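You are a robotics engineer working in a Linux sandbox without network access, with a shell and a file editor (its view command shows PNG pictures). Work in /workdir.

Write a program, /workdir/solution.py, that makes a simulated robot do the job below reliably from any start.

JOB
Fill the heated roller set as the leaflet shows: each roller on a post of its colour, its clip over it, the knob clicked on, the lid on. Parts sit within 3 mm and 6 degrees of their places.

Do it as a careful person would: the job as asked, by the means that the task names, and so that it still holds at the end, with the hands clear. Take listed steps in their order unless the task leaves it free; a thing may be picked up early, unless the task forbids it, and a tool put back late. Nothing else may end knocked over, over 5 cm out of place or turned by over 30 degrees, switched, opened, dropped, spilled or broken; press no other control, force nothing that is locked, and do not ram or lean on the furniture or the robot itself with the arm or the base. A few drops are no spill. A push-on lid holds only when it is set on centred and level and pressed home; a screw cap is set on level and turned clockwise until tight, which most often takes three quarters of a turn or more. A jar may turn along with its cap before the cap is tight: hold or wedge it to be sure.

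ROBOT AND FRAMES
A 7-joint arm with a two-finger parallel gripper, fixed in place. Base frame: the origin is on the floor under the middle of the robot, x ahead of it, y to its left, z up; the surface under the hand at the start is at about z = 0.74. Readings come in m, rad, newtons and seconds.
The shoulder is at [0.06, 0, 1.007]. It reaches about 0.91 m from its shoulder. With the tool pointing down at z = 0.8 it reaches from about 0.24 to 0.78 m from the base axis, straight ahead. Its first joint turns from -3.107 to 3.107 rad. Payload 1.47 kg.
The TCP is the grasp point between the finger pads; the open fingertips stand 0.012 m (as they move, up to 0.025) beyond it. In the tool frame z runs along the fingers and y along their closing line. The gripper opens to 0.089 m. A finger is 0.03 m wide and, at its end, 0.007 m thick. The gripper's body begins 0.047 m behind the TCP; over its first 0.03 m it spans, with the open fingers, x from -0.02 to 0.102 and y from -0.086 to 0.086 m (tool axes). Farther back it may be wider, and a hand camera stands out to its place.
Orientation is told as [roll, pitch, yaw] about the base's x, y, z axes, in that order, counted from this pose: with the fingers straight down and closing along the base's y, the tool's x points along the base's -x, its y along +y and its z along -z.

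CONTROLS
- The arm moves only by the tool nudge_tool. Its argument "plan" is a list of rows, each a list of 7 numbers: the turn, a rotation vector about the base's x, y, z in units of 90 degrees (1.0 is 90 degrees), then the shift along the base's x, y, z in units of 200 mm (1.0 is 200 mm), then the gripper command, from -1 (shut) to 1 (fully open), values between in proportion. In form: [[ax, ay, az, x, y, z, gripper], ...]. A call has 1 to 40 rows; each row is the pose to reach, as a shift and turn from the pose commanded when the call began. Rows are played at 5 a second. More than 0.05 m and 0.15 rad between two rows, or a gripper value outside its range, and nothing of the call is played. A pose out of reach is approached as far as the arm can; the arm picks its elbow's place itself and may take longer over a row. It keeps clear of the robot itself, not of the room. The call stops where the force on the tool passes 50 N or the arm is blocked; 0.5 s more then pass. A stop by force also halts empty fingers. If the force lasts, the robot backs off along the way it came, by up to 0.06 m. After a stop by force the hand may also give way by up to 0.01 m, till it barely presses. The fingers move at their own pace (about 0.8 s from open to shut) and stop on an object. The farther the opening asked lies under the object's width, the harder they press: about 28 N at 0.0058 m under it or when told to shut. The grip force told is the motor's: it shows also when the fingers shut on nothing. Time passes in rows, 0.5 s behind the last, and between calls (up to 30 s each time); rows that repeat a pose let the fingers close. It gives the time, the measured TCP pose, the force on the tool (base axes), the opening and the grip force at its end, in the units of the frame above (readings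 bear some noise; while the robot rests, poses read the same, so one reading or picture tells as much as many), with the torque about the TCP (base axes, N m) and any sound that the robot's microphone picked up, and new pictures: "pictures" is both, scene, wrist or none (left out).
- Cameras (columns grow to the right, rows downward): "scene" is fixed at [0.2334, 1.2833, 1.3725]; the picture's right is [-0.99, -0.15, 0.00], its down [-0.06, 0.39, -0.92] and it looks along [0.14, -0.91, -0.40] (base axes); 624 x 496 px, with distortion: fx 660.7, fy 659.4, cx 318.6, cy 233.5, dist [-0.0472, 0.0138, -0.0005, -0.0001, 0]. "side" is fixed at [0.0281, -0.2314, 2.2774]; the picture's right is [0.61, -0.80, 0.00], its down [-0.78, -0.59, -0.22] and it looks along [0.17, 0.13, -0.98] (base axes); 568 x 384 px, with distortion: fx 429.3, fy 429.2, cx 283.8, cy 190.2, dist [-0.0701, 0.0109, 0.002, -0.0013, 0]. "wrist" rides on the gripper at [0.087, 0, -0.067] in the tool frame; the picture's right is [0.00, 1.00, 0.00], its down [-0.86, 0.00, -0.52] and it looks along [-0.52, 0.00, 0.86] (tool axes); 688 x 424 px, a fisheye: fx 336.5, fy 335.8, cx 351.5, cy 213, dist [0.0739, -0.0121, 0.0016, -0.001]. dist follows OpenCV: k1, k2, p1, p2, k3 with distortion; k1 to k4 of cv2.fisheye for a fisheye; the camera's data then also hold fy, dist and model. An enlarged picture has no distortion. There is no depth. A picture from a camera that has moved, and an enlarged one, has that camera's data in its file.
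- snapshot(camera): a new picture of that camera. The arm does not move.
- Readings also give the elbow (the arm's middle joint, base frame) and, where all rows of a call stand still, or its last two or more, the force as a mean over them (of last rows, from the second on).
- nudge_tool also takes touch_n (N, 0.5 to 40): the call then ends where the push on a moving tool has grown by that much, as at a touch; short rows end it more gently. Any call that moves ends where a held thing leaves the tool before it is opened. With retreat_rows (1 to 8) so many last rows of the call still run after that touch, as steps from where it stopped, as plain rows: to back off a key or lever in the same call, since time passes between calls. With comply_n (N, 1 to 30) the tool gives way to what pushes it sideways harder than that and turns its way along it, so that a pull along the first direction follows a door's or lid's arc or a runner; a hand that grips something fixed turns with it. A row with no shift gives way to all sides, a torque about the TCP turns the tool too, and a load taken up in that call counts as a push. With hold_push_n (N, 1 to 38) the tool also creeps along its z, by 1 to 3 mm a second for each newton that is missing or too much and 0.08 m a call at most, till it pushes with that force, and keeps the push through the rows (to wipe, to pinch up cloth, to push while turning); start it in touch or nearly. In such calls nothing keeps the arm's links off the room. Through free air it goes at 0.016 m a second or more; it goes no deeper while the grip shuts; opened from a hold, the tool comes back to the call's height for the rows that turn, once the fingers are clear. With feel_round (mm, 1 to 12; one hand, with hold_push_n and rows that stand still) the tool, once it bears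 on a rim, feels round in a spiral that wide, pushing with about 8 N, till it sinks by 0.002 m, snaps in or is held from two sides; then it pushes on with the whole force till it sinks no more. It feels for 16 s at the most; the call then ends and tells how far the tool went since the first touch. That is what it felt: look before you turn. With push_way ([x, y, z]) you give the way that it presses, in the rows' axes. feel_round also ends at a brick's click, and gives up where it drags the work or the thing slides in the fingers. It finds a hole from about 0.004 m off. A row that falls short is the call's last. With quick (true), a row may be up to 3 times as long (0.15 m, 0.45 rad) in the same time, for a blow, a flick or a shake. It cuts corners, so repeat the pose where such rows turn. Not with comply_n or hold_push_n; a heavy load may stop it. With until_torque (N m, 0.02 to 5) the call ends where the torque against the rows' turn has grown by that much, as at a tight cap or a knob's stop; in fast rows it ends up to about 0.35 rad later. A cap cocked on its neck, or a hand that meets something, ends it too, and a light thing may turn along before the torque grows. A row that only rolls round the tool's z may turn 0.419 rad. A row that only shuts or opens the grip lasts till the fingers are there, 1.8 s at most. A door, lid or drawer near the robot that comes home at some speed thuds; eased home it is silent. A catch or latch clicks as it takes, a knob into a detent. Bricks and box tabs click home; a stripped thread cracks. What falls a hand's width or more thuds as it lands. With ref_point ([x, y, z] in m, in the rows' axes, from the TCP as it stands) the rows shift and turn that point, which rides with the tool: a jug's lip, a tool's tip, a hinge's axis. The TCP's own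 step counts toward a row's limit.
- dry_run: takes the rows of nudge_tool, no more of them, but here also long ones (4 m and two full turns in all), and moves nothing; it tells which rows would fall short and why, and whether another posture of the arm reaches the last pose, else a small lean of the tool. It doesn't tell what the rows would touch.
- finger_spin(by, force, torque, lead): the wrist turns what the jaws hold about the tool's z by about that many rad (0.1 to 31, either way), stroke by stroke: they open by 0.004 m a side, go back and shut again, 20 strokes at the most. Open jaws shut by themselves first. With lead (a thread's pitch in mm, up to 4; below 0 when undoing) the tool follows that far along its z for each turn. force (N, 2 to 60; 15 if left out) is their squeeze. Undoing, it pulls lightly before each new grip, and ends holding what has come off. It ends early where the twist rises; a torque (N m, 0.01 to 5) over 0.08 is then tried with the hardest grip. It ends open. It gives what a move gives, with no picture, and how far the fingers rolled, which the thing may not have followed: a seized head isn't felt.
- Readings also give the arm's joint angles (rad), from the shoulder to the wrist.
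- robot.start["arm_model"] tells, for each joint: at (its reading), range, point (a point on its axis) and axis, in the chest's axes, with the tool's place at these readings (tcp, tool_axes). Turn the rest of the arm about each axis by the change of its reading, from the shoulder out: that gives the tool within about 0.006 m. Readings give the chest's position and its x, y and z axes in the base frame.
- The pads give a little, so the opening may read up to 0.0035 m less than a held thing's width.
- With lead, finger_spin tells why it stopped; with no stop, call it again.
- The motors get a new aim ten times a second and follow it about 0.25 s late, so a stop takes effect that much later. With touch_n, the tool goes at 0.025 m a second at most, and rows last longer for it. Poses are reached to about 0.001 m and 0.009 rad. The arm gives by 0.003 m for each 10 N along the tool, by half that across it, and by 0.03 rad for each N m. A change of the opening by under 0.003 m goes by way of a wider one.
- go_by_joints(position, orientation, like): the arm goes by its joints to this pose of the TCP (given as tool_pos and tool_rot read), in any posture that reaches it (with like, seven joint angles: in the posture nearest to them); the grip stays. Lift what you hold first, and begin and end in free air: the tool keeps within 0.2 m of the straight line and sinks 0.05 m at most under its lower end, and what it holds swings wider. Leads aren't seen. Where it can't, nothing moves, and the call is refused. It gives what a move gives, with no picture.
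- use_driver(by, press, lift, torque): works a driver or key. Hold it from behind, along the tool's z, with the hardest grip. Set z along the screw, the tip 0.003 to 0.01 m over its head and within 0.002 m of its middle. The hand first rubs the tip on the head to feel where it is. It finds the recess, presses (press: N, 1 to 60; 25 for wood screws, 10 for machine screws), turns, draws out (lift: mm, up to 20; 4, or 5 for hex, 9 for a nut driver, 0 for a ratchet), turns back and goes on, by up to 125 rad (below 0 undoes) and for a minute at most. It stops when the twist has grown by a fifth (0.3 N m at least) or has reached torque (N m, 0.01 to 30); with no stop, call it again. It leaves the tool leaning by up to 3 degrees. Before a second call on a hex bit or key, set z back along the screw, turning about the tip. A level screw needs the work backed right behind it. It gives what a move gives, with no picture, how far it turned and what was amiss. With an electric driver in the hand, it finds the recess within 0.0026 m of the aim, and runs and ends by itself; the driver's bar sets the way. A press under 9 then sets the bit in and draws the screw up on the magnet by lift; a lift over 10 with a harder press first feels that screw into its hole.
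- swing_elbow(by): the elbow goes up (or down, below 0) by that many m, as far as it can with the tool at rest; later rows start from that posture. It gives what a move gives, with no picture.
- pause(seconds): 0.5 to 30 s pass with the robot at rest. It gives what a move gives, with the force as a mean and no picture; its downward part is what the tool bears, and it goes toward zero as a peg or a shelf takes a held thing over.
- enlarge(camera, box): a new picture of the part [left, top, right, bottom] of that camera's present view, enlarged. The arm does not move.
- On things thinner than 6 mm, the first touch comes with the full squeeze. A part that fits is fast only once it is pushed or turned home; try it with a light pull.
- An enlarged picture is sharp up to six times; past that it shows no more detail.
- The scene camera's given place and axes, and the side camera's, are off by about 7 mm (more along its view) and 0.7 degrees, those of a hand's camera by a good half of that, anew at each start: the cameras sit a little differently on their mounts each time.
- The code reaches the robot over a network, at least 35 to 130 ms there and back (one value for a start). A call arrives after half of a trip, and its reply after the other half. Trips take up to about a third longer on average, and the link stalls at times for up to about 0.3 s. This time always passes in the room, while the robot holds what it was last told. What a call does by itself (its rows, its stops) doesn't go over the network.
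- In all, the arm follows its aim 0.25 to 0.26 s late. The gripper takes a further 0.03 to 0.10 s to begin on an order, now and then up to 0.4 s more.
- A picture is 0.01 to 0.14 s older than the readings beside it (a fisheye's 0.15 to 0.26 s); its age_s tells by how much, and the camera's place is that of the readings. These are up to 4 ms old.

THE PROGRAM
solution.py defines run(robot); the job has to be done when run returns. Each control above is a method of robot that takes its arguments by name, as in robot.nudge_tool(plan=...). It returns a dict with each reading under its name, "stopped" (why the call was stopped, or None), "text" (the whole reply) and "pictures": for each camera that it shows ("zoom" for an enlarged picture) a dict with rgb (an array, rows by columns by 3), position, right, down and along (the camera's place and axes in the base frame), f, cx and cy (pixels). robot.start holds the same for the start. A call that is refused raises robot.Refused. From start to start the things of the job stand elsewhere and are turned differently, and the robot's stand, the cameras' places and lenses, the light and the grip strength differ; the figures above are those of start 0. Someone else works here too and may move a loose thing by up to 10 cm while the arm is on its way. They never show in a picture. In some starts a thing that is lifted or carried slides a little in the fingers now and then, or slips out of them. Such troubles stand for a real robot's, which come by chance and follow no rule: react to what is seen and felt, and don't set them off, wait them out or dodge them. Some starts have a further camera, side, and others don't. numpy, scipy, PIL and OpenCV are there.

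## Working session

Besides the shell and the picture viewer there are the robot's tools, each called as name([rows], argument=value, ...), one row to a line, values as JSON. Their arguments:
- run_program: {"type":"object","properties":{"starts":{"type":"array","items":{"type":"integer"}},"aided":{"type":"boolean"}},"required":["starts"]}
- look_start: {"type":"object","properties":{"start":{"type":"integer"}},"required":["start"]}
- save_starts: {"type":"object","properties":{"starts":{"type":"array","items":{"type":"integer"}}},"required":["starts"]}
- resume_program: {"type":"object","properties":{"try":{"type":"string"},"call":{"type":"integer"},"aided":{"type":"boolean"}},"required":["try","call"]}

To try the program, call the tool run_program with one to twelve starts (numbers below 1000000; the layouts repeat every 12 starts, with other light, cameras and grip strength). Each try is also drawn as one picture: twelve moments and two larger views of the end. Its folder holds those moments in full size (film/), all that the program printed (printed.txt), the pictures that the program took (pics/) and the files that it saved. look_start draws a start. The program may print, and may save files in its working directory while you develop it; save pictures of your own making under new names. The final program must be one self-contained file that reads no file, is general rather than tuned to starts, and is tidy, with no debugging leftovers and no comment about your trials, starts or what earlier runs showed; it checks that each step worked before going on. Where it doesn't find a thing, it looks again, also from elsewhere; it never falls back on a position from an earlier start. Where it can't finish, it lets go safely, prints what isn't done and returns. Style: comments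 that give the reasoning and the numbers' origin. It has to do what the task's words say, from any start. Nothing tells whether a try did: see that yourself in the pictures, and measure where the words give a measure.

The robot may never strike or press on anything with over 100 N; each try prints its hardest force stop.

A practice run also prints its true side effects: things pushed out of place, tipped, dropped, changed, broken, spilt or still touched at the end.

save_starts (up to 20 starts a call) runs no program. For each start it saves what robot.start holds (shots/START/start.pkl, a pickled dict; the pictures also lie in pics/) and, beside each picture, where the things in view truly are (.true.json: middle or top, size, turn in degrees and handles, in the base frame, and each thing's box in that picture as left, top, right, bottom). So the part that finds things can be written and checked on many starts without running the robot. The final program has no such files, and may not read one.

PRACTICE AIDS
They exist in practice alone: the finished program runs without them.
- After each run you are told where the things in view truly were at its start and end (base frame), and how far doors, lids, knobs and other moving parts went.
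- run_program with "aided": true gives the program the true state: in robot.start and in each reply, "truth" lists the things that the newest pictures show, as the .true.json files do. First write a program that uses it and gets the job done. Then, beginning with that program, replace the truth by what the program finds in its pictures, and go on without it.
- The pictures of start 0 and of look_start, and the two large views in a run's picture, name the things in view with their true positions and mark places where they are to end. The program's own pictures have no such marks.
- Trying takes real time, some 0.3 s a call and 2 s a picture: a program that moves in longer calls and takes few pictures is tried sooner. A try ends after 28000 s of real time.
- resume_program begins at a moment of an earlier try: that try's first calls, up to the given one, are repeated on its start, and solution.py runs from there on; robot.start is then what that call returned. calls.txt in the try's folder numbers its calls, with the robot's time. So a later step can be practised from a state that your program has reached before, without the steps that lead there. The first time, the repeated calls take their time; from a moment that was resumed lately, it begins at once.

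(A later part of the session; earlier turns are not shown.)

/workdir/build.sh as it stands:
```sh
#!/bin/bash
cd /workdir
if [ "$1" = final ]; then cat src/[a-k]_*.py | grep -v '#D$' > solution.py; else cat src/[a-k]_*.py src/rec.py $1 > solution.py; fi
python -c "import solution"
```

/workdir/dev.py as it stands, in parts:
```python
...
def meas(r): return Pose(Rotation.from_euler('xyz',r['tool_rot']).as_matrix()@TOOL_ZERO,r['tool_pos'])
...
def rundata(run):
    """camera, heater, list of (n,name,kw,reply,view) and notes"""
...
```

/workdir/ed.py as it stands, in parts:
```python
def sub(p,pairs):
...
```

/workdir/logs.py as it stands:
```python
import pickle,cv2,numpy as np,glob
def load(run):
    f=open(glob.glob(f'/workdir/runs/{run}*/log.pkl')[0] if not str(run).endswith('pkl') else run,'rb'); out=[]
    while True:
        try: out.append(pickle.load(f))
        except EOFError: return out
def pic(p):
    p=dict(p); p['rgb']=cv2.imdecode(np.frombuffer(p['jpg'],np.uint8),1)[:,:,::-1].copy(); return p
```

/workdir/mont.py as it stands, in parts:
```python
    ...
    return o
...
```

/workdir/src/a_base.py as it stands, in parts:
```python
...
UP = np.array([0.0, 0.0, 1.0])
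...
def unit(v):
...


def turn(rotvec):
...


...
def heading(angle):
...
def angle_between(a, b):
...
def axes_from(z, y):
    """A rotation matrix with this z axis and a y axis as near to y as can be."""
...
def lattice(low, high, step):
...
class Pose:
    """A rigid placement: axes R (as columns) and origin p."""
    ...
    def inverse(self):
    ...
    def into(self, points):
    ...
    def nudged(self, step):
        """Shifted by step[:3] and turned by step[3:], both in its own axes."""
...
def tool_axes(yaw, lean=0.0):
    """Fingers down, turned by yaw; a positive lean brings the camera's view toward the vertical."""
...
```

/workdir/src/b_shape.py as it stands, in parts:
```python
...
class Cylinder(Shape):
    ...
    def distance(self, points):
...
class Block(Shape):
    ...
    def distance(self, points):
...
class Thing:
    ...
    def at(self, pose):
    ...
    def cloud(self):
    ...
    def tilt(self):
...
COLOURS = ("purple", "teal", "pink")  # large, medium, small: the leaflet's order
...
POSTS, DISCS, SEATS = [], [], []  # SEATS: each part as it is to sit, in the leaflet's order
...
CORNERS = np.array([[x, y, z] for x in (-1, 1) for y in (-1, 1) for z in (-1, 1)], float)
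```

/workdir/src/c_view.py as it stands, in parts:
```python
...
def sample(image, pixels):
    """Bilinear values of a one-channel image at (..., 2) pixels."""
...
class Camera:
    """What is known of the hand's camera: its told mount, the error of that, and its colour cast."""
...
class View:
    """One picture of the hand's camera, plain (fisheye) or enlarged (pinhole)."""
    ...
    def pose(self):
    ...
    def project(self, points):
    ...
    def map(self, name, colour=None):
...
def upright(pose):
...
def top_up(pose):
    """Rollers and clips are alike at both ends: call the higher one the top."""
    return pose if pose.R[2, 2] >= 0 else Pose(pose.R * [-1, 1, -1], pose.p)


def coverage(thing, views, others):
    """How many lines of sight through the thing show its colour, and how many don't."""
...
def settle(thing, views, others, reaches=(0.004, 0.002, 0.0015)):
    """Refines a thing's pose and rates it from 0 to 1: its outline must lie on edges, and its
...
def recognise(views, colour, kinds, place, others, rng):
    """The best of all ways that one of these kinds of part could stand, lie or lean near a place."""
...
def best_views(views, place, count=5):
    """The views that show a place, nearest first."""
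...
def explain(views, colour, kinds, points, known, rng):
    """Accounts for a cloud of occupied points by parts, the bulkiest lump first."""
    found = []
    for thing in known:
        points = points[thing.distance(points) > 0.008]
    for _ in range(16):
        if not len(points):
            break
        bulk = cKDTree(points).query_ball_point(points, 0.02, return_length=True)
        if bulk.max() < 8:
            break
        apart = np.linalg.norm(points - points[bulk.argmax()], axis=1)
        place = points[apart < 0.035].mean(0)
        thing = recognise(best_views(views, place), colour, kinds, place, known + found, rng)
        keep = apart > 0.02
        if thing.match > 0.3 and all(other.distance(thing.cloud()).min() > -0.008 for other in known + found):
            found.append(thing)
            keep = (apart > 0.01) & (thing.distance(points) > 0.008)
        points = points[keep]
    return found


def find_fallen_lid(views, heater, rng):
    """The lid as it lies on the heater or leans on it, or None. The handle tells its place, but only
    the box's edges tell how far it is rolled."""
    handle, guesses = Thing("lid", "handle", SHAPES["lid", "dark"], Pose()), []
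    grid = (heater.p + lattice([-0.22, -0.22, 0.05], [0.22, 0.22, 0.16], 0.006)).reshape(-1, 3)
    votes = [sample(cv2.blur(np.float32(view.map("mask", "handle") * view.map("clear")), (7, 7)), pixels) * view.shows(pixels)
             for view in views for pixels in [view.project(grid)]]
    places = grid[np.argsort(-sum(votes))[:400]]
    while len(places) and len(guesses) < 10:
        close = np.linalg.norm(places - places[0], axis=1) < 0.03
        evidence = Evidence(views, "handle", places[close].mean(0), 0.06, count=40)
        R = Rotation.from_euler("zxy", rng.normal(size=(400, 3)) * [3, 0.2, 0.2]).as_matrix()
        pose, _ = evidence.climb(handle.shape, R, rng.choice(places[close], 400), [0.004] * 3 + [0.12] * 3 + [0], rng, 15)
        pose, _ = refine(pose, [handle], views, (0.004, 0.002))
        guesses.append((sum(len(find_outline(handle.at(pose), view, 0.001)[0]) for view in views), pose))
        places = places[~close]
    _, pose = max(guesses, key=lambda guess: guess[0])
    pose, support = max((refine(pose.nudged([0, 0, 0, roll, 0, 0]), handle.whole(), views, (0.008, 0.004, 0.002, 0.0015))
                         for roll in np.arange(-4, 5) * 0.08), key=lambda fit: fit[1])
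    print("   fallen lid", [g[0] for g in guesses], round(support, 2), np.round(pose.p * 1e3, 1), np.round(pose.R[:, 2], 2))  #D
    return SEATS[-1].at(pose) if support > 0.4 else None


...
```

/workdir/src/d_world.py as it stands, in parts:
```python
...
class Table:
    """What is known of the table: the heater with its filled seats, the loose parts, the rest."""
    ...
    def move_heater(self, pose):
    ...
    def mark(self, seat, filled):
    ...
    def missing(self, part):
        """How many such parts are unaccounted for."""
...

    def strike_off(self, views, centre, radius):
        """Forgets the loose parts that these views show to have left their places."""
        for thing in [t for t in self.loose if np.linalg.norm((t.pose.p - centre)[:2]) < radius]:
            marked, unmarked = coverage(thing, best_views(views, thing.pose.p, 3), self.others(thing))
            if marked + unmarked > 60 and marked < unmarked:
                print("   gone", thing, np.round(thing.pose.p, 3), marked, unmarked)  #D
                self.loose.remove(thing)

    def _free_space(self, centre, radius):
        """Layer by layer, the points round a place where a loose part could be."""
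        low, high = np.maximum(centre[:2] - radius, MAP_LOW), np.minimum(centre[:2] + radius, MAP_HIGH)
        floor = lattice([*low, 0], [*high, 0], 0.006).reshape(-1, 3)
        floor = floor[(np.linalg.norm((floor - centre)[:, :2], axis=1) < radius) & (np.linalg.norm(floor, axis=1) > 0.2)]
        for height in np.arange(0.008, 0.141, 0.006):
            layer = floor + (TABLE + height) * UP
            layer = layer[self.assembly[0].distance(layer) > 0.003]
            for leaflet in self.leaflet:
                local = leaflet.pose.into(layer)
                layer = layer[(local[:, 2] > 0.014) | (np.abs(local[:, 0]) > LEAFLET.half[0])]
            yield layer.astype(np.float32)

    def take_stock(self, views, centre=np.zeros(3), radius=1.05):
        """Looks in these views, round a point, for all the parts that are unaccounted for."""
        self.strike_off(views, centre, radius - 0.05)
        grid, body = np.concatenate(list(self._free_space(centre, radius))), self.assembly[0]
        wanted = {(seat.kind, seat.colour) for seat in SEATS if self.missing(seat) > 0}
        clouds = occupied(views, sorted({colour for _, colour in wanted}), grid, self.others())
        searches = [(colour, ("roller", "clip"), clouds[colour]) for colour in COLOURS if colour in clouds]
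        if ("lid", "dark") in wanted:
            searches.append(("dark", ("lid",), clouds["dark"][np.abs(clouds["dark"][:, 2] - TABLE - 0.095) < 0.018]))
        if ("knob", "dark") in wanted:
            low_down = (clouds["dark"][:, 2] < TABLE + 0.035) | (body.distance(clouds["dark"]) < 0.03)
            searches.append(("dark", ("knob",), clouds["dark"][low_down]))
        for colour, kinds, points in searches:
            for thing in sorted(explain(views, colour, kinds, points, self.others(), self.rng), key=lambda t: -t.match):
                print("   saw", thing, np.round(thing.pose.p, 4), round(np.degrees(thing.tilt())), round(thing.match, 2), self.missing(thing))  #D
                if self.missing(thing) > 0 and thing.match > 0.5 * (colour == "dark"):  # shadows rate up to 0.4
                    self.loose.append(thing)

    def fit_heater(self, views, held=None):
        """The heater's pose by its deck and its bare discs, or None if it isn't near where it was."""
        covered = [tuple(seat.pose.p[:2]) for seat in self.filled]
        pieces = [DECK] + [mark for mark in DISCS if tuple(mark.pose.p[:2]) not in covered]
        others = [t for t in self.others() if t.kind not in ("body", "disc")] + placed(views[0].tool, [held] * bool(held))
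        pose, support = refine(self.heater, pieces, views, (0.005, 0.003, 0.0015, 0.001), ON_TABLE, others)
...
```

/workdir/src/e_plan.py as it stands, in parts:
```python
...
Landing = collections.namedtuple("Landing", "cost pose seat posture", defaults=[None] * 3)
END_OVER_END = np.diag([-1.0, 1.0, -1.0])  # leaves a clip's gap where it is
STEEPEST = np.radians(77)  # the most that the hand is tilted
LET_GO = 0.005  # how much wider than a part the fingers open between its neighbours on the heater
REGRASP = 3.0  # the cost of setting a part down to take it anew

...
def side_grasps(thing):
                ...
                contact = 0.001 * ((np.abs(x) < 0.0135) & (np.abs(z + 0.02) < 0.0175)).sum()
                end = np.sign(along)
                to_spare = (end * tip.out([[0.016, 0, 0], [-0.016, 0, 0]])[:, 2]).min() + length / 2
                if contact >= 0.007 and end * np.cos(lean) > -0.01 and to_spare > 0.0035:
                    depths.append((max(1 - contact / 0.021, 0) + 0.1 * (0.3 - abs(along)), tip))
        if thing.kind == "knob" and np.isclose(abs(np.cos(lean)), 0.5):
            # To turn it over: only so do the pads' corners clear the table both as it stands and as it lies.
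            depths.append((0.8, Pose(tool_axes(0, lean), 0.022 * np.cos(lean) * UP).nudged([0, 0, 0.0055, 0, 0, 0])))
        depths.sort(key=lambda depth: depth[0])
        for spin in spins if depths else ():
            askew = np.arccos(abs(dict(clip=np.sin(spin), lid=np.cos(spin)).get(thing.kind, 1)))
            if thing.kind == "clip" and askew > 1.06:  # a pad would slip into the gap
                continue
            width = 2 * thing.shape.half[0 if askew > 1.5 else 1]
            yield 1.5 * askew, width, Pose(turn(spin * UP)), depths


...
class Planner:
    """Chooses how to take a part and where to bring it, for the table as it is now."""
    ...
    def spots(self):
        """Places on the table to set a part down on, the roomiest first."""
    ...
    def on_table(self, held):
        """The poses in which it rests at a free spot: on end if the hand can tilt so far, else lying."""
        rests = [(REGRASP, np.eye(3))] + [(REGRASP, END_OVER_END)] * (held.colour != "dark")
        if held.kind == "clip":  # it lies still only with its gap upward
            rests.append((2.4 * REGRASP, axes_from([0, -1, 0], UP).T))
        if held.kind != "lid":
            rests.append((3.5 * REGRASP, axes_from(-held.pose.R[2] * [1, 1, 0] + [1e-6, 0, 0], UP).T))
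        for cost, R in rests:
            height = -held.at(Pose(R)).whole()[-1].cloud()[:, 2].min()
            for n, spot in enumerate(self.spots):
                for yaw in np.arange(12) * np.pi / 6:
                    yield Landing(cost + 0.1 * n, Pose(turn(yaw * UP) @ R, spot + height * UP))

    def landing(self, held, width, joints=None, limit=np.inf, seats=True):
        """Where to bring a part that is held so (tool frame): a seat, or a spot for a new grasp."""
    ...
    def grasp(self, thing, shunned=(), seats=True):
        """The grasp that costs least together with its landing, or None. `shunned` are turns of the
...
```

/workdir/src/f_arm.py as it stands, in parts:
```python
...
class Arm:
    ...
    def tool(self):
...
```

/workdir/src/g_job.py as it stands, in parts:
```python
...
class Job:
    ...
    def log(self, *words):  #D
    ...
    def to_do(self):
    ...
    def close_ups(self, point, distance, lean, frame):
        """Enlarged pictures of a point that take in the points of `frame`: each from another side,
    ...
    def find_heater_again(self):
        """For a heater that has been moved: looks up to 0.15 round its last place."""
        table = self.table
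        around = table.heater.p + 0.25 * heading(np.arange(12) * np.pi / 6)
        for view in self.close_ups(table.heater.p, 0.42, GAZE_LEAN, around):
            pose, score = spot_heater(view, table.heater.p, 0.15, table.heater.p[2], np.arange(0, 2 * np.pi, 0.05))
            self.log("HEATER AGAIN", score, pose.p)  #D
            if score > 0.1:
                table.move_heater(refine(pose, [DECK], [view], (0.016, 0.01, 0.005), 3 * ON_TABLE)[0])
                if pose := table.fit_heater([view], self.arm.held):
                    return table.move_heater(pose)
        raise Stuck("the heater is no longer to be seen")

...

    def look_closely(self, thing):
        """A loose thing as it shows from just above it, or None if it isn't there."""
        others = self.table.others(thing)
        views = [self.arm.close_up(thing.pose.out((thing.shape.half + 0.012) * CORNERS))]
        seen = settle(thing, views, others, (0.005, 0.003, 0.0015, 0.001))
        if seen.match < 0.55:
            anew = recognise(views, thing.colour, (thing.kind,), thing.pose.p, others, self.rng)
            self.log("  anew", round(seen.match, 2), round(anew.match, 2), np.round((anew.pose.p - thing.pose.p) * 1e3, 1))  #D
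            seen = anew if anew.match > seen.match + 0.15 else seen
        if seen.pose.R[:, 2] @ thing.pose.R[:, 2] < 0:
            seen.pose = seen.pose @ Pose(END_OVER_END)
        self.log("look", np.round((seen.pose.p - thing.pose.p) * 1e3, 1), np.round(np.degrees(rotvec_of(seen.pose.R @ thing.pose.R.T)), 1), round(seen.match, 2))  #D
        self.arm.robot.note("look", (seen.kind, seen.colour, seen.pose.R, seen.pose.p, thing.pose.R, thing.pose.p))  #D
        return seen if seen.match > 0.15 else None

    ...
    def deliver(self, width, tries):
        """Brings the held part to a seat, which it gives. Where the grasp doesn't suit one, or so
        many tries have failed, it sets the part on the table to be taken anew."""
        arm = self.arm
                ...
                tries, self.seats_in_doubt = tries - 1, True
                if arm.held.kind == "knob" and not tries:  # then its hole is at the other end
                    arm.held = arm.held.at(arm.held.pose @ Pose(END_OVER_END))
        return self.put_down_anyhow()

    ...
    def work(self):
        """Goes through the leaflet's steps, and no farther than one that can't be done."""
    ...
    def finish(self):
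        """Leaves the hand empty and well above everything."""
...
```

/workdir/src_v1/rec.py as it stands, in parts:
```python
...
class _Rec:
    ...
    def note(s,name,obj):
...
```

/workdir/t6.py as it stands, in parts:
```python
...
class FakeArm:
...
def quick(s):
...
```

View /workdir/v/a.png

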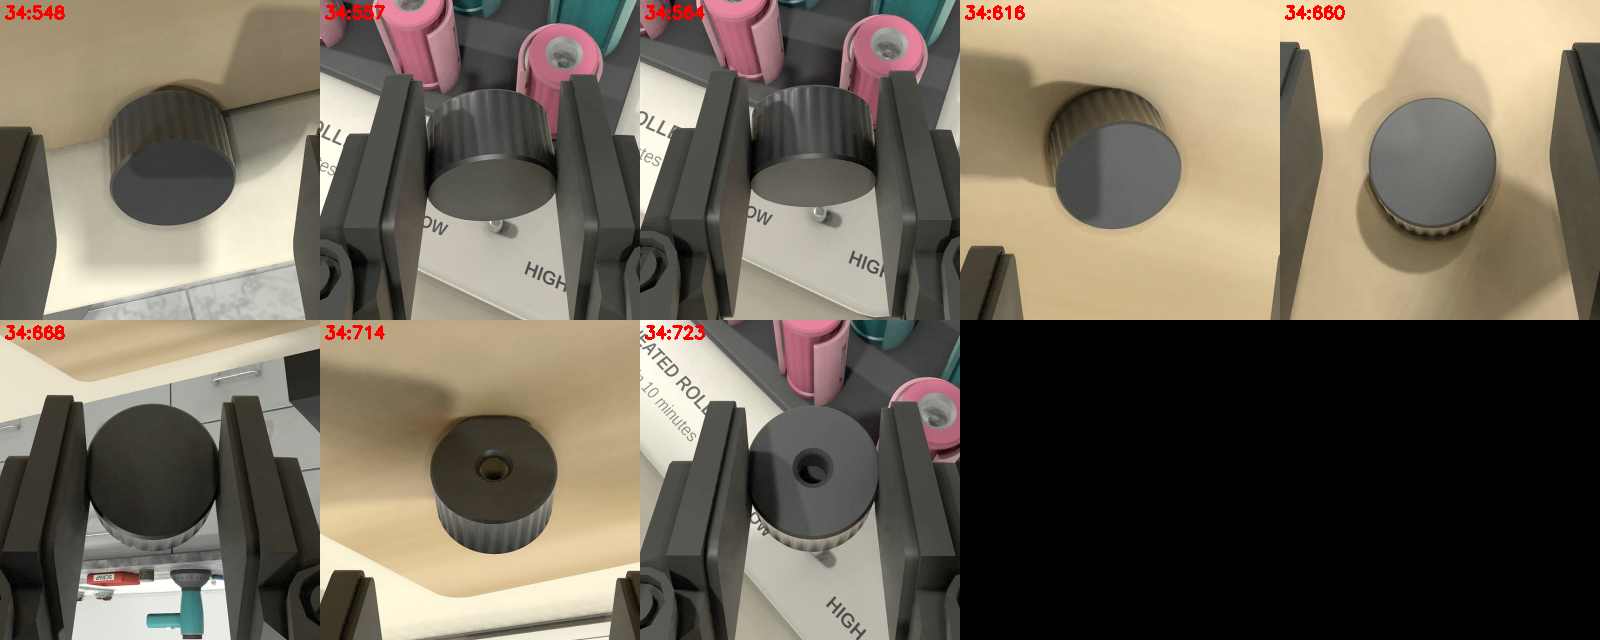

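```bash
cd /workdir; sed -n 1,307p src/b_shape.py | grep -n "class Thing" ; sed -n '/^class Thing/,$p' src/b_shape.py; cat mkres.py; cat b3.py; cat u29.py
```

```text
198:class Thing:
class Thing:
    """A shape of some colour at some place."""

    def __init__(self, kind, colour, shape, pose):
        self.kind, self.colour, self.shape, self.pose = kind, colour, shape, pose
        self.match = 0.0
        self.relief = None

    def __str__(self):
        return self.kind if self.colour == "dark" else f"{self.colour} {self.kind}"

    def at(self, pose):
        return Thing(self.kind, self.colour, self.shape, pose)

    def found_at(self, pose):
        """The same, but a round thing keeps its spin, which no picture can tell."""
        return self.at(Pose(axes_from(pose.R[:, 2], self.pose.R[:, 1]), pose.p) if self.kind in ("roller", "knob") else pose)

    def hits(self, eye, rays):
        return self.shape.hits(self.pose.into(eye), rays @ self.pose.R)

    def distance(self, points):
        return self.shape.distance(self.pose.into(points))

    def cloud(self):
        return self.pose.out(self.shape.cloud)

    def whole(self):
        """The lid is known by its handle; its clear box hangs under that."""
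        return [self, LID_BOX.at(self.pose @ LID_BOX.pose)] if self.kind == "lid" else [self]

    def like(self, other):
        return self.shape is other.shape

    def tilt(self):
        return angle_between(self.pose.R[:, 2], UP)


# The set's measures (m), taken from calibrated close-ups and from the gripper's opening on the parts.
TABLE = 0.74
BOARD = 0.008  # the thickness of the boards that some parts stand on
COLOURS = ("purple", "teal", "pink")  # large, medium, small: the leaflet's order
ROLLER_RADIUS = dict(purple=0.018, teal=0.015, pink=0.012)
SHAPES = {("knob", "dark"): Cylinder(0.015, 0.018, bevel=0.0006),
          ("lid", "dark"): Block((0.07, 0.015, 0.025), corner=0.005, bevel=0.0006)}  # known by its handle
for _colour, _radius in ROLLER_RADIUS.items():
    SHAPES["roller", _colour] = Spool(_radius, 0.062, bevel=0.0008)
    SHAPES["clip", _colour] = Shell(_radius + 0.0008, 0.056)
LID_BOX = Thing("lid box", "clear", Hood((0.184, 0.150, 0.078), 0.002), Pose(p=(0, 0, -0.052)))
LEAFLET = Block((0.44, 0.315, 0.01), spacing=0.02)  # an A3 card, and 0.01 to each side for doubt

# The heater's frame: origin at the foot of the middle post, x along the rows, y away from the panel.
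DECK_HEIGHT = 0.048
ROW_Y = dict(purple=0.051, teal=0.0, pink=-0.045)
COLUMN_X = (-0.06, 0.0, 0.06)
POST_RADIUS = dict(purple=0.008, teal=0.006, pink=0.0045)
POST_LENGTH = 0.054
PANEL_Z = -0.008
SHAFT = Thing("shaft", "steel", Cylinder(0.003, 0.01), Pose(p=(0.055, -0.097, PANEL_Z + 0.005)))
DECK = Thing("deck", "slate", Block((0.177, 0.143, -PANEL_Z), 0.004, 0.0006), Pose(p=(0, 0.0062, PANEL_Z / 2)))
BODY = Thing("body", "white", Block((0.204, 0.214, 0.04), 0.018), Pose(p=(0, -0.017, PANEL_Z - 0.02)))
POSTS, DISCS, SEATS = [], [], []  # SEATS: each part as it is to sit, in the leaflet's order
for _colour in COLOURS:
    for _kind in ("roller", "clip"):
        _shape = SHAPES[_kind, _colour]
        SEATS += [Thing(_kind, _colour, _shape, Pose(p=(x, ROW_Y[_colour], _shape.half[2]))) for x in COLUMN_X]
    for _x in COLUMN_X:
        POSTS.append(Thing("post", "steel", Cylinder(POST_RADIUS[_colour], POST_LENGTH),
                           Pose(p=(_x, ROW_Y[_colour], POST_LENGTH / 2))))
        DISCS.append(Thing("disc", _colour, Cylinder(ROLLER_RADIUS[_colour] - 0.002, 0.0002),
                           Pose(p=(_x, ROW_Y[_colour], 0.0002))))
SEATS.append(Thing("knob", "dark", SHAPES["knob", "dark"],
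                   Pose(p=(*SHAFT.pose.p[:2], PANEL_Z + SHAPES["knob", "dark"].half[2]))))
SEATS.append(Thing("lid", "dark", SHAPES["lid", "dark"],
                   Pose(p=(*DECK.pose.p[:2], PANEL_Z + LID_BOX.shape.half[2] - LID_BOX.pose.p[2]))))


OPEN = 0.089
FINGER_BOXES = 10  # so many of the hand's boxes, the first ones, are its fingers


def hand_boxes(opening):
    """Centres and half sizes of boxes round the hand (tool frame), read off side views of it. The
    fingers swing on links, so they stand farther out the more they are shut."""
    tip, y = fingertip(opening), opening / 2
    elbow_y = np.interp(opening, [0.011, 0.049, 0.089], [0.058, 0.074, 0.087])
    elbow_z = np.interp(opening, [0.011, 0.049, 0.089], [-0.040, -0.046, -0.060])
    middle_y = (y + 0.017 + elbow_y) / 2
    sided = [(-0.016, 0.016, y, y + 0.007, tip - 0.040, tip),  # pad
             (-0.008, 0.008, y, y + 0.014, tip - 0.040, tip - 0.007),  # its backing
             (-0.015, 0.015, y, y + 0.018, tip - 0.075, tip - 0.039),  # knuckle
             (-0.008, 0.008, y, middle_y, -0.09, tip - 0.048),  # links
             (-0.008, 0.008, y, elbow_y, -0.09, elbow_z + 0.006)]
    spans = sided + [(a, b, -d, -c, e, f) for a, b, c, d, e, f in sided]
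    spans += [(-0.028, 0.028, -0.053, 0.053, -0.085, -0.047),  # body
              (-0.038, 0.038, -0.053, 0.053, -0.150, -0.085),
              (-0.057, -0.03, -0.015, 0.015, -0.123, -0.080),  # box on its back
              (0.075, 0.113, -0.016, 0.016, -0.102, -0.064),  # camera
              (0.03, 0.085, -0.008, 0.008, -0.135, -0.090),  # its stalk
              (-0.046, 0.046, -0.055, 0.055, -0.290, -0.150)]  # wrist
    spans = np.array(spans).reshape(-1, 3, 2)
    return spans.mean(2), np.diff(spans, axis=2)[..., 0] / 2


def fingertip(opening):
    return float(np.interp(opening, [0.0, 0.025, 0.037, 0.049, 0.07, 0.089],
                           [0.0235, 0.025, 0.0246, 0.0235, 0.019, 0.012]))


CORNERS = np.array([[x, y, z] for x in (-1, 1) for y in (-1, 1) for z in (-1, 1)], float)
# python mkres.py RUN CALL NFILLED bodyfile : dev solution that rebuilds the job's state and runs body(job)
import sys,base64,subprocess
from t6 import *
run,call,nf,body=sys.argv[1],int(sys.argv[2]),int(sys.argv[3]),sys.argv[4]
L=logs.load(f'/workdir/runs/{run}/log.pkl'); st=dict(L[0][3]); s=int(run.split('start')[1])%12
w=dict(st['pictures']['wrist']); w.pop('jpg'); st['pictures']={'wrist':w}
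N=[(n,kw,r) for n,name,kw,r,dt in L if name=='note' and n<=call+1]
cal=[r for n,k,r in N if k=='cal'][-1]; H=[r for n,k,r in N if k=='down'][-1][:2]
_,_,loose,lf,g,lp=pickle.load(open(f'/workdir/tab{s}.pkl','rb'))
import zlib
blob=base64.b64encode(zlib.compress(pickle.dumps((st,cal,H,loose,lf,g,lp)))).decode()
open('/workdir/src/x9.py','w').write(f'''
def _job(robot):
    import base64,zlib
    st,cal,H,loose,lf,g,lp=_pk.loads(zlib.decompress(base64.b64decode("{blob}")))
    st['pictures']['wrist']['rgb']=np.zeros((424,688,3),np.uint8)
    now=robot.start
    class P:
        start=st; Refused=robot.Refused
        def __getattr__(s,n): return getattr(robot,n)
    job=Job(_Rec(P())); arm=job.arm; arm.reply=now; arm.aim=arm.tool; arm.at_rest=False
    arm.opening=0.0 if now['finger_force']>5 else now['grip_width']
    arm.camera.gain=cal[0]; arm.camera.error=Pose(cal[1],cal[2]); arm.robot.note('cal',cal[:3]+tuple(H))
    T=job.table=Table.__new__(Table); T.rng=job.rng; T.filled=SEATS[:{nf}]; T.ground=np.float32(np.kron(g,np.ones((4,4)))); T.level_places=lp
    T.leaflet=[Thing('leaflet','white',LEAFLET,Pose(*a)) for a in lf]
    T.loose=[Thing(k,c,SHAPES[k,c],Pose(R,p)) for k,c,R,p in loose if any(SHAPES[k,c] is s.shape for s in SEATS[{nf}:])]; T.move_heater(Pose(*H))
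    return job
'''+open(body).read()+'''
def run(robot):
    try: body(_job(robot))
    except Exception:
        import traceback; print(traceback.format_exc())
    print(" "*3000)
''')
subprocess.run(['./build.sh','src/x9.py'])
def body(job):
    for t in job.table.loose:
        if t.kind=='knob': t.pose=t.pose@Pose(END_OVER_END)
    job.get_to_know=lambda:None; job.check_rows=lambda:True
    job.to_do=lambda:[s for s in SEATS[:19] if s not in job.table.filled]
    try: job.work()
    except Stuck as e: print('Stopped',e)
    job.finish(); print('left',list(map(str,job.to_do())))
from t6 import *
L,cam,H,V,N=rundata('018_start13')
for n,kw,r,i in N:
    if kw=='down' and SEATS[r[2]].kind=='roller':
        s=SEATS[r[2]+3]; print(locate_on_roller(s.at(Pose(r[0],r[1])@s.pose),V[i-1]))
st,T=quick(0); T.filled=SEATS[:18]; T.loose=[t for t in T.loose if t.colour=='dark']; T.move_heater(T.heater)
k=[t for t in T.loose if t.kind=='knob'][0]; T.loose.remove(k); k=k.at(k.pose@Pose(END_OVER_END))
for i in range(4):
    T.loose.append(k); P=Planner(FakeArm(st),T); g=P.grasp(k); T.loose.remove(k)
    if not g: print('none'); break
    l=Planner(FakeArm(st),T).landing(k.at(g.tool.inverse()),g.width)
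    print(np.degrees(k.tilt()),g.cost,g.width,np.degrees(angle_between((k.pose@g.tool).R[:,2],-UP)),np.degrees(angle_between((l.pose@g.tool).R[:,2],-UP)),l.seat,l.pose.p)
    if l.seat: break
    k=k.at(l.pose)
```

```bash
cd /workdir && export OMP_NUM_THREADS=1 OPENBLAS_NUM_THREADS=1 && cat > u33.py <<'E'
from dev import *
def holeness(knob, view):
    end = np.sign(knob.pose.into(view.pose.p)[2])
    centres = lattice([-0.003, -0.003, 0], [0.003, 0.003, 0], 0.001).reshape(-1, 1, 1, 3) + end * knob.shape.half * UP
    spokes = heading(np.arange(24) * np.pi / 12)[:, None] * np.arange(0.002, 0.0111, 0.0005)[:, None]
    grey = np.log(sample(view.map("grey"), view.project(knob.pose.out(centres + spokes))) + 12)
    inner, outer = np.median(np.ptp(grey[..., :9], axis=-1), -1), np.median(np.ptp(grey[..., 10:], axis=-1), -1)
    i=(inner-outer).argmax()
    return inner[i],outer[i]
out=[]
for d in sorted(glob.glob('runs/0[12][0-9]_start*')):
    run=d[5:]
    if run<'012': continue
    try: L=logs.load(f'/workdir/{d}/log.pkl')
    except Exception: continue
    st=L[0][3]
    if 'wrist' not in st['pictures']: continue
    cam=Camera(st['pictures']['wrist'],meas(st)); last=None
    for n,name,kw,r,dt in L[1:]:
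        if name=='note':
            if kw=='cal': cam.gain=r[0]; cam.error=Pose(r[1],r[2])
            if kw in('look','held') and r[0]=='knob':
                v=View(logs.pic(last),cam,w); P=Pose(r[2],r[3]); P=v.tool@P if kw=='held' else P
                k=SEATS[-2].at(P); a=np.degrees(angle_between(P.R[:,2],v.pose.p-P.p)); a=min(a,180-a)
                i,o=holeness(k,v); out.append((round(i-o,3),round(i,3),round(o,3),run,n,kw,round(a))); 
            continue
        if 'grip_width' in r: w=r['grip_width']
        for c,p in r.get('pictures',{}).items(): last=p
out.sort(reverse=True); print(len(out))
for o in out[:32]: print(*o)
E
python u33.py
```

```text
89
1.567 1.608 0.041 025_start12 33 held 14
1.561 1.608 0.047 025_start12 40 held 15
1.122 1.172 0.05 027_start34 723 held 15
1.062 1.112 0.05 027_start34 730 held 15
0.909 0.945 0.036 025_start12 24 look 33
0.875 0.951 0.076 025_start12 48 held 15
0.654 0.73 0.076 027_start34 738 held 15
0.418 0.477 0.058 027_start34 714 look 31
0.413 0.445 0.032 027_start34 888 look 83
0.206 0.323 0.117 017_start21 509 held 42
0.167 0.311 0.144 027_start34 790 held 90
0.141 0.334 0.192 027_start34 564 held 14
0.123 0.261 0.138 027_start34 557 held 14
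0.109 0.14 0.03 013_start10 578 look 38
0.094 0.237 0.143 027_start34 1050 held 90
0.085 0.244 0.159 027_start34 842 held 90
0.084 0.207 0.123 027_start34 998 held 90
0.075 0.145 0.071 026_start26 553 held 44
0.068 0.135 0.067 018_start14 525 held 45
0.045 0.124 0.079 027_start34 548 look 28
0.041 0.162 0.121 027_start34 992 look 90
0.036 0.101 0.065 013_start1 623 held 43
0.036 0.074 0.038 018_start18 547 look 39
0.035 0.069 0.035 018_start22 529 look 39
0.034 0.156 0.122 027_start34 1044 look 90
0.031 0.168 0.137 027_start34 946 held 89
0.03 0.096 0.066 013_start2 523 held 44
0.029 0.083 0.054 027_start34 836 look 89
0.027 0.107 0.079 026_start25 574 held 44
0.025 0.109 0.084 018_start18 554 held 46
0.025 0.067 0.042 013_start6 555 look 37
0.02 0.082 0.062 013_start1 616 look 36
```

```bash
cd /workdir && export OMP_NUM_THREADS=1 OPENBLAS_NUM_THREADS=1 && cat > u34.py <<'E'
from t6 import *
for s in map(int,sys.argv[1:]):
    st,T=quick(s); T.filled=SEATS[:18]; T.loose=[t for t in T.loose if t.colour=='dark']; T.move_heater(T.heater)
    k0=[t for t in T.loose if t.kind=='knob'][0]; T.loose.remove(k0)
    spot=Planner(FakeArm(st),T).spots[0]
    starts=[('down',k0.at(Pose(END_OVER_END,spot+0.009*UP)))]+[(f'{a} {dz}',k0.at(Pose(axes_from(heading(np.radians(a)),UP),spot+(0.015+dz)*UP))) for a in range(0,360,90) for dz in (0,-0.0015)]
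    for name,k in starts:
        t0=time.time(); steps=[]
        for i in range(4):
            T.loose.append(k); g=Planner(FakeArm(st),T).grasp(k); T.loose.remove(k)
            if not g: steps.append('none'); break
            l=Planner(FakeArm(st),T).landing(k.at(g.tool.inverse()),g.width)
            steps.append('[w%d %d>%d t%d%s]'%(g.width*1e3,np.degrees(angle_between((k.pose@g.tool).R[:,2],-UP))+.5,np.degrees(angle_between((l.pose@g.tool).R[:,2],-UP))+.5,np.degrees(k.at(l.pose).tilt())+.5,' SEAT' if l.seat else ''))
            if l.seat: break
            k=k.at(l.pose)
            if 0.1<k.tilt()<1: k=k.at(Pose(upright(k.pose).R,np.r_[k.pose.p[:2],k.cloud()[:,2].min()+0.009]))
        print(s,name,*steps,round(time.time()-t0))
E
python u34.py 10 0
```

```text
10 down [w30 60>30 t90] [w30 30>60 t0 SEAT] 2
10 0 0 [w30 30>60 t0 SEAT] 0
10 0 -0.0015 [w18 0>0 t90] [w30 30>60 t0 SEAT] 1
10 90 0 [w30 30>60 t0 SEAT] 0
10 90 -0.0015 [w18 0>0 t90] [w30 30>60 t0 SEAT] 1
10 180 0 [w30 30>60 t0 SEAT] 0
10 180 -0.0015 [w18 0>0 t90] [w30 30>60 t0 SEAT] 1
10 270 0 [w30 30>60 t0 SEAT] 0
10 270 -0.0015 [w18 0>0 t90] [w30 30>60 t0 SEAT] 1
0 down [w30 60>30 t90] [w30 30>30 t90] [w30 30>30 t90] [w30 30>30 t90] 3
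0 0 0 [w30 30>30 t90] [w30 30>60 t0 SEAT] 1
0 0 -0.0015 [w18 0>0 t90] [w30 30>60 t0 SEAT] 1
0 90 0 [w30 30>60 t0 SEAT] 0
0 90 -0.0015 [w18 0>0 t90] [w30 30>60 t0 SEAT] 1
0 180 0 [w30 30>60 t0 SEAT] 0
0 180 -0.0015 [w18 0>0 t90] [w30 30>60 t0 SEAT] 1
0 270 0 [w30 30>60 t0 SEAT] 0
0 270 -0.0015 [w18 0>0 t90] [w30 30>60 t0 SEAT] 1
```

```bash
cd /workdir && export OMP_NUM_THREADS=1 OPENBLAS_NUM_THREADS=1 && cp -r src src_v2 && cat > e1.py <<'E'
from ed import sub
sub('b_shape.py',[('''    def like(self, other):''','''    def overlaps(self, others):
        """Whether it reaches farther into one of these than an error of its place would explain."""
        return any(other.distance(self.cloud()).min() < -0.008 for other in others)

    def like(self, other):''')])
sub('c_view.py',[('''all(other.distance(thing.cloud()).min() > -0.008 for other in known + found):''','''not thing.overlaps(known + found):'''),
('''def find_fallen_lid(''','''def hole_down(knob, views):
    """The knob with its frame turned so that its hole is at the bottom. It is judged by the end that
    shows best: there the hole's rim, 3 to 4.5 mm from the middle, changes the brightness by half or
    more all round, where a shadow's edge would cross only a few spokes."""
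    view = max(views, key=lambda v: abs(unit(knob.pose.into(v.pose.p))[2]))
    end = np.sign(knob.pose.into(view.pose.p)[2])
    middles = lattice([-0.003, -0.003, 0], [0.003, 0.003, 0], 0.001).reshape(-1, 1, 1, 3) + end * knob.shape.half * UP
    spokes = heading(np.arange(24) * np.pi / 12)[:, None] * np.linspace(0.002, 0.011, 19)[:, None]
    grey = np.log(sample(view.map("grey"), view.project(knob.pose.out(middles + spokes))) + 12)
    inner, outer = (np.median(np.ptp(part, axis=-1), -1) for part in (grey[..., :9], grey[..., 10:]))
    print("   hole", round((inner - outer).max(), 2), "facing", round(unit(knob.pose.into(view.pose.p))[2], 2))  #D
    return knob.end_over_end() if ((inner - outer).max() > 0.25) == (end > 0) else knob


def find_fallen_lid(''')])
sub('b_shape.py',[('''    def hits(self, eye, rays):
        return self.shape.hits(self.pose''','''    def end_over_end(self):
        return self.at(self.pose @ Pose(END_OVER_END))

    def hits(self, eye, rays):
        return self.shape.hits(self.pose'''),
('''class Thing:''','''END_OVER_END = np.diag([-1.0, 1.0, -1.0])  # leaves a clip's gap where it is


class Thing:''')])
sub('c_view.py',[('''else Pose(pose.R * [-1, 1, -1], pose.p)''','''else pose @ Pose(END_OVER_END)''')])
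sub('e_plan.py',[('''END_OVER_END = np.diag([-1.0, 1.0, -1.0])  # leaves a clip's gap where it is
''',''),
('''        depths.sort(key=lambda depth: depth[0])''','''        if thing.kind == "knob" and abs(np.cos(lean)) < 0.3:  # to tip it from its side onto its bottom
            depths.append((0.8, Pose(tool_axes(0, lean), 0.008 * UP).nudged([0, 0, 0.006, 0, 0, 0])))
        depths.sort(key=lambda depth: depth[0])'''),
('''        if held.kind != "lid":
            rests.append((3.5''','''        if held.kind == "knob":  # so squat a thing falls flat from any tilt under 59 degrees
            closing = unit(held.pose.R[1] * [1, 1, 0] + [1e-6, 0, 0])
            rests += [(1.3 * REGRASP, turn(np.radians(tilt) * closing)) for tilt in (-35, 35)]
        if held.kind != "lid":
            rests.append((3.5''')])
sub('d_world.py',[(('''    def strike_off(''','''    def _free_space('''),'''    def strike_off(self, views, centre, radius):
        """Takes the parts round a point off the list unless these views show them in their places, for
        a falling part may have pushed them. Gives those of them that may be there all the same."""
        doubted = []
        for thing in [t for t in self.loose if np.linalg.norm((t.pose.p - centre)[:2]) < radius]:
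            showing, others = best_views(views, thing.pose.p), self.others(thing)
            marked, unmarked = coverage(thing, showing[:3], others)
            if marked + unmarked > 60 and marked < unmarked:
                print("   gone", thing, np.round(thing.pose.p, 3), marked, unmarked)  #D
                self.loose.remove(thing)
            elif thing.colour in COLOURS:
                seen = settle(thing, showing, others)
                if seen.match < 0.4 or np.linalg.norm(seen.pose.p - thing.pose.p) > 0.005:
                    print("   doubted", thing, np.round(thing.pose.p, 3), round(seen.match, 2))  #D
                    self.loose.remove(thing)
                    doubted.append(thing)
        return doubted

'''),
('''        self.strike_off(views, centre, radius - 0.05)''','''        doubted = self.strike_off(views, centre, radius - 0.05)'''),
('''                    self.loose.append(thing)

    def fit_heater''','''                    self.loose.append(thing)
        for thing in doubted:
            if self.missing(thing) > 0 and not thing.overlaps(self.loose):
                print("   kept", thing, np.round(thing.pose.p, 3))  #D
                self.loose.append(thing)

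    def fit_heater''')])
sub('g_job.py',[('''    def look_closely(self, thing):''','''    def examine_knob(self, knob):
        """One picture of so squat a thing fits two leans, so it is looked at from three sides, 42
        degrees from above. Those pictures also tell which end has the hole."""
        table, others = self.table, self.table.others(knob)
        views = list(itertools.islice(self.close_ups(knob.pose.p, 0.25, -0.3, knob.pose.p + 0.03 * CORNERS), 3))
        seen = max(settle(knob, views, others), recognise(views, "dark", ("knob",), knob.pose.p, others, self.rng),
                   key=lambda thing: thing.match)
        self.log("knob", len(views), np.round((seen.pose.p - knob.pose.p) * 1e3, 1), np.round(seen.pose.R[:, 2], 2), round(seen.match, 2))  #D
        self.arm.robot.note("knob", (seen.pose.R, seen.pose.p, knob.pose.R, knob.pose.p, len(views)))  #D
        if seen.match > 0.3:
            table.loose[table.loose.index(knob)] = hole_down(seen, views)

    def look_closely(self, thing):'''),
('''        if seen.match < 0.55:
''','''        if seen.match < 0.55 and thing.kind != "knob":
'''),
('''                if arm.held.kind == "knob" and not tries:  # then its hole is at the other end
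                    arm.held = arm.held.at(arm.held.pose @ Pose(END_OVER_END))
''',''),
('''        table = self.table
        candidates = [thing''','''        table = self.table
        for knob in [thing for thing in table.loose if thing.kind == part.kind == "knob"]:
            self.examine_knob(knob)
        candidates = [thing''')])
E
cat ed.py; python e1.py && grep -n "_free_space" src/d_world.py && python u34.py 10 0 4
```

```text
def sub(p,pairs):
    p='/workdir/src/'+p; s=open(p).read()
    for a,b in pairs:
        if isinstance(a,tuple): a=s[s.index(a[0]):s.index(a[1],s.index(a[0]))]
        assert s.count(a)==1,(p,a[:60],s.count(a)); s=s.replace(a,b)
    open(p,'w').write(s)
202:    def _free_space(self, centre, radius):
218:        grid, body = np.concatenate(list(self._free_space(centre, radius))), self.assembly[0]
10 down [w30 60>30 t90] [w30 30>60 t0 SEAT] 2
10 0 0 [w30 30>60 t0 SEAT] 1
10 0 -0.0015 [w30 15>40 t35] [w30 0>0 t0 SEAT] 1
10 90 0 [w30 30>60 t0 SEAT] 1
10 90 -0.0015 [w30 15>40 t35] [w30 0>0 t0 SEAT] 1
10 180 0 [w30 30>60 t0 SEAT] 1
10 180 -0.0015 [w30 15>40 t35] [w30 0>0 t0 SEAT] 1
10 270 0 [w30 30>60 t0 SEAT] 1
10 270 -0.0015 [w30 15>40 t35] [w30 0>0 t0 SEAT] 1
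0 down [w30 60>30 t90] [w30 30>25 t35] [w30 0>0 t0 SEAT] 3
0 0 0 [w30 15>40 t35] [w30 0>0 t0 SEAT] 1
0 0 -0.0015 [w30 15>40 t35] [w30 0>0 t0 SEAT] 1
0 90 0 [w30 30>60 t0 SEAT] 1
0 90 -0.0015 [w30 15>40 t35] [w30 0>0 t0 SEAT] 1
0 180 0 [w30 30>60 t0 SEAT] 1
0 180 -0.0015 [w30 15>40 t35] [w30 0>0 t0 SEAT] 1
0 270 0 [w30 30>60 t0 SEAT] 1
0 270 -0.0015 [w30 15>40 t35] [w30 0>0 t0 SEAT] 1
4 down [w30 60>30 t90] [w30 30>60 t0 SEAT] 2
4 0 0 [w30 30>60 t0 SEAT] 1
4 0 -0.0015 [w30 15>40 t35] [w30 0>0 t0 SEAT] 1
4 90 0 [w30 30>60 t0 SEAT] 1
4 90 -0.0015 [w30 15>40 t35] [w30 0>0 t0 SEAT] 1
4 180 0 [w30 30>60 t0 SEAT] 1
4 180 -0.0015 [w30 15>40 t35] [w30 0>0 t0 SEAT] 1
4 270 0 [w30 30>60 t0 SEAT] 1
4 270 -0.0015 [w30 15>40 t35] [w30 0>0 t0 SEAT] 1
```

```bash
cd /workdir && export OMP_NUM_THREADS=1 OPENBLAS_NUM_THREADS=1 && cat > u32.py <<'E'
from dev import *
import copy
L,cam,H,V,N=rundata('027_start33')
rng=np.random.default_rng(0)
T=Table(H,[v for v in V if v.n<=40],rng); print('----')
T.loose=[t for t in T.loose if not(t.kind=='roller' and t.colour=='purple' and t.pose.p[1]<0.2)]
T.mark(SEATS[1],True); keep=list(T.loose)
t0=time.time(); T.take_stock([v for v in V if 85<v.n<=99],np.array([0.613,0.167,0.949]),0.3); print('local',time.time()-t0)
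T.loose=keep; T.mark(SEATS[0],True)
t0=time.time(); T.take_stock([v for v in V if 125<v.n<=165]); print('survey',time.time()-t0)
E
python u32.py | sed -n '/----/,$p'
cat > b4.py <<'E'
def body(job):
    job.get_to_know=lambda:None; job.check_rows=lambda:True
    job.to_do=lambda:[s for s in SEATS[:19] if s not in job.table.filled]
    try: job.work()
    except Stuck as e: print('Stopped',e)
    job.finish(); print('left',list(map(str,job.to_do())))
E
python mkres.py 027_start34 543 18 b4.py; grep -c refused runs/027_start34/printed.txt; grep refused runs/027_start34/printed.txt | cut -c1-40; grep -n "840\.\|1053\.\|1169\." runs/027_start34/calls.txt | cut -c1-80
```

```text
----
   doubted teal roller [0.72 0.2  0.77] 0.07
   saw purple roller [0.73 0.22 0.76] 88 0.74 1
   saw teal roller [0.74 0.19 0.77] 0 0.94 1
local 1.1451709270477295
   gone purple roller [0.49 0.28 0.78] 0.0 342.0
   doubted teal roller [0.72 0.2  0.77] 0.07
   saw purple roller [0.73 0.22 0.76] 89 0.58 1
   saw teal roller [0.74 0.19 0.77] 0 0.88 1
survey 4.1016504764556885
0
541:541 840.5 s pause
542:542 840.5 s enlarge
543:543 840.6 s enlarge
707:707 1053.0 s pause
708:708 1053.0 s enlarge
709:709 1053.1 s enlarge
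777:777 1169.3 s pause
778:778 1169.4 s enlarge
779:779 1169.5 s enlarge
```

resume_program(try="027_start34", call=543)

```text
start 34: the program ran to its end; ended at 914 s after 45 calls; force stops 0; side effects: none; picture: runs/028_start34/film.png
truly, at the start (base frame, m): roller heater middle [0.487, -0.1, 0.79], turned -88.0 degrees; small heated roller middle [0.32, 0.307, 0.779], turned -120.0 degrees; small roller clip middle [0.398, -0.6, 0.768], turned -41.0 degrees; small heated roller middle [0.334, 0.403, 0.771], turned 74.0 degrees; small roller clip middle [0.406, -0.509, 0.776], turned 99.0 degrees; small heated roller middle [0.286, -0.004, 0.771], turned 70.0 degrees; small roller clip middle [0.437, -0.234, 0.752], turned -10.0 degrees; medium heated roller middle [0.436, 0.435, 0.771], turned 96.0 degrees; medium roller clip middle [0.493, -0.241, 0.768], turned -5.0 degrees; medium heated roller middle [0.419, 0.193, 0.779], turned 101.0 degrees; medium roller clip middle [0.339, -0.077, 0.768], turned 164.0 degrees; medium heated roller middle [0.262, 0.218, 0.771], turned -77.0 degrees; medium roller clip middle [0.418, -0.367, 0.776], turned 27.0 degrees; large heated roller middle [0.31, 0.088, 0.779], turned -41.0 degrees; large roller clip middle [0.578, 0.293, 0.776], turned 118.0 degrees; large heated roller middle [0.488, 0.221, 0.779], turned -174.0 degrees
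truly, at the end (base frame, m): roller heater middle [0.486, -0.099, 0.79], turned -88.0 degrees; small heated roller middle [0.458, -0.1, 0.819], turned -148.0 degrees; small roller clip middle [0.46, -0.101, 0.816], turned -88.0 degrees; small heated roller middle [0.456, -0.041, 0.819], turned 17.0 degrees; small roller clip middle [0.458, -0.041, 0.816], turned -88.0 degrees; small heated roller middle [0.46, -0.16, 0.819], turned -34.0 degrees; small roller clip middle [0.462, -0.159, 0.816], turned 91.0 degrees; medium heated roller middle [0.505, -0.159, 0.819], turned 20.0 degrees; medium roller clip middle [0.505, -0.099, 0.816], turned -89.0 degrees; medium heated roller middle [0.503, -0.099, 0.819], turned 46.0 degrees; medium roller clip middle [0.503, -0.039, 0.816], turned -88.0 degrees; medium heated roller middle [0.501, -0.039, 0.819], turned -104.0 degrees; medium roller clip middle [0.51, -0.159, 0.816], turned -89.0 degrees; large heated roller middle [0.553, -0.038, 0.819], turned -35.0 degrees; large roller clip middle [0.561, -0.158, 0.816], turned 91.0 degrees; large heated roller middle [0.554, -0.097, 0.819], turned -135.0 degrees
```

resume_program(try="027_start34", call=709)

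```text
start 34: the program ran to its end; ended at 1170 s after 79 calls; force stops 0; side effects: none; picture: runs/029_start34/film.png
truly, at the start (base frame, m): roller heater middle [0.487, -0.1, 0.79], turned -88.0 degrees; small heated roller middle [0.32, 0.307, 0.779], turned -120.0 degrees; small roller clip middle [0.398, -0.6, 0.768], turned -41.0 degrees; small heated roller middle [0.334, 0.403, 0.771], turned 74.0 degrees; small roller clip middle [0.406, -0.509, 0.776], turned 99.0 degrees; small heated roller middle [0.286, -0.004, 0.771], turned 70.0 degrees; small roller clip middle [0.437, -0.234, 0.752], turned -10.0 degrees; medium heated roller middle [0.436, 0.435, 0.771], turned 96.0 degrees; medium roller clip middle [0.493, -0.241, 0.768], turned -5.0 degrees; medium heated roller middle [0.419, 0.193, 0.779], turned 101.0 degrees; medium roller clip middle [0.339, -0.077, 0.768], turned 164.0 degrees; medium heated roller middle [0.262, 0.218, 0.771], turned -77.0 degrees; medium roller clip middle [0.418, -0.367, 0.776], turned 27.0 degrees; large heated roller middle [0.31, 0.088, 0.779], turned -41.0 degrees; large roller clip middle [0.578, 0.293, 0.776], turned 118.0 degrees; large heated roller middle [0.488, 0.221, 0.779], turned -174.0 degrees
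truly, at the end (base frame, m): roller heater middle [0.487, -0.1, 0.79], turned -88.0 degrees; small heated roller middle [0.458, -0.101, 0.819], turned -148.0 degrees; small roller clip middle [0.46, -0.101, 0.816], turned -88.0 degrees; small heated roller middle [0.456, -0.041, 0.819], turned 17.0 degrees; small roller clip middle [0.458, -0.041, 0.816], turned -88.0 degrees; small heated roller middle [0.46, -0.16, 0.819], turned -34.0 degrees; small roller clip middle [0.462, -0.159, 0.816], turned 91.0 degrees; medium heated roller middle [0.506, -0.159, 0.819], turned 20.0 degrees; medium roller clip middle [0.506, -0.099, 0.816], turned -89.0 degrees; medium heated roller middle [0.503, -0.099, 0.819], turned 46.0 degrees; medium roller clip middle [0.503, -0.04, 0.816], turned -88.0 degrees; medium heated roller middle [0.501, -0.039, 0.819], turned -104.0 degrees; medium roller clip middle [0.51, -0.159, 0.816], turned -89.0 degrees; large heated roller middle [0.553, -0.038, 0.819], turned -35.0 degrees; large roller clip middle [0.561, -0.158, 0.816], turned 91.0 degrees; large heated roller middle [0.554, -0.097, 0.819], turned -135.0 degrees
```

resume_program(try="027_start34", call=831)

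```text
start 34: the program ran to its end; ended at 1384 s after 107 calls; force stops 0; side effects: none; picture: runs/030_start34/film.png
truly, at the start (base frame, m): roller heater middle [0.487, -0.1, 0.79], turned -88.0 degrees; small heated roller middle [0.32, 0.307, 0.779], turned -120.0 degrees; small roller clip middle [0.398, -0.6, 0.768], turned -41.0 degrees; small heated roller middle [0.334, 0.403, 0.771], turned 74.0 degrees; small roller clip middle [0.406, -0.509, 0.776], turned 99.0 degrees; small heated roller middle [0.286, -0.004, 0.771], turned 70.0 degrees; small roller clip middle [0.437, -0.234, 0.752], turned -10.0 degrees; medium heated roller middle [0.436, 0.435, 0.771], turned 96.0 degrees; medium roller clip middle [0.493, -0.241, 0.768], turned -5.0 degrees; medium heated roller middle [0.419, 0.193, 0.779], turned 101.0 degrees; medium roller clip middle [0.339, -0.077, 0.768], turned 164.0 degrees; medium heated roller middle [0.262, 0.218, 0.771], turned -77.0 degrees; medium roller clip middle [0.418, -0.367, 0.776], turned 27.0 degrees; large heated roller middle [0.31, 0.088, 0.779], turned -41.0 degrees; large roller clip middle [0.578, 0.293, 0.776], turned 118.0 degrees; large heated roller middle [0.488, 0.221, 0.779], turned -174.0 degrees
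truly, at the end (base frame, m): roller heater middle [0.487, -0.1, 0.79], turned -88.0 degrees; small heated roller middle [0.458, -0.101, 0.819], turned -148.0 degrees; small roller clip middle [0.46, -0.101, 0.816], turned -88.0 degrees; small heated roller middle [0.456, -0.041, 0.819], turned 17.0 degrees; small roller clip middle [0.458, -0.041, 0.816], turned -88.0 degrees; small heated roller middle [0.46, -0.16, 0.819], turned -34.0 degrees; small roller clip middle [0.462, -0.159, 0.816], turned 91.0 degrees; medium heated roller middle [0.505, -0.159, 0.819], turned 20.0 degrees; medium roller clip middle [0.506, -0.099, 0.816], turned -89.0 degrees; medium heated roller middle [0.503, -0.099, 0.819], turned 46.0 degrees; medium roller clip middle [0.503, -0.039, 0.816], turned -88.0 degrees; medium heated roller middle [0.501, -0.039, 0.819], turned -104.0 degrees; medium roller clip middle [0.51, -0.159, 0.816], turned -89.0 degrees; large heated roller middle [0.553, -0.038, 0.819], turned -35.0 degrees; large roller clip middle [0.561, -0.158, 0.816], turned 91.0 degrees; large heated roller middle [0.554, -0.097, 0.819], turned -135.0 degrees
```

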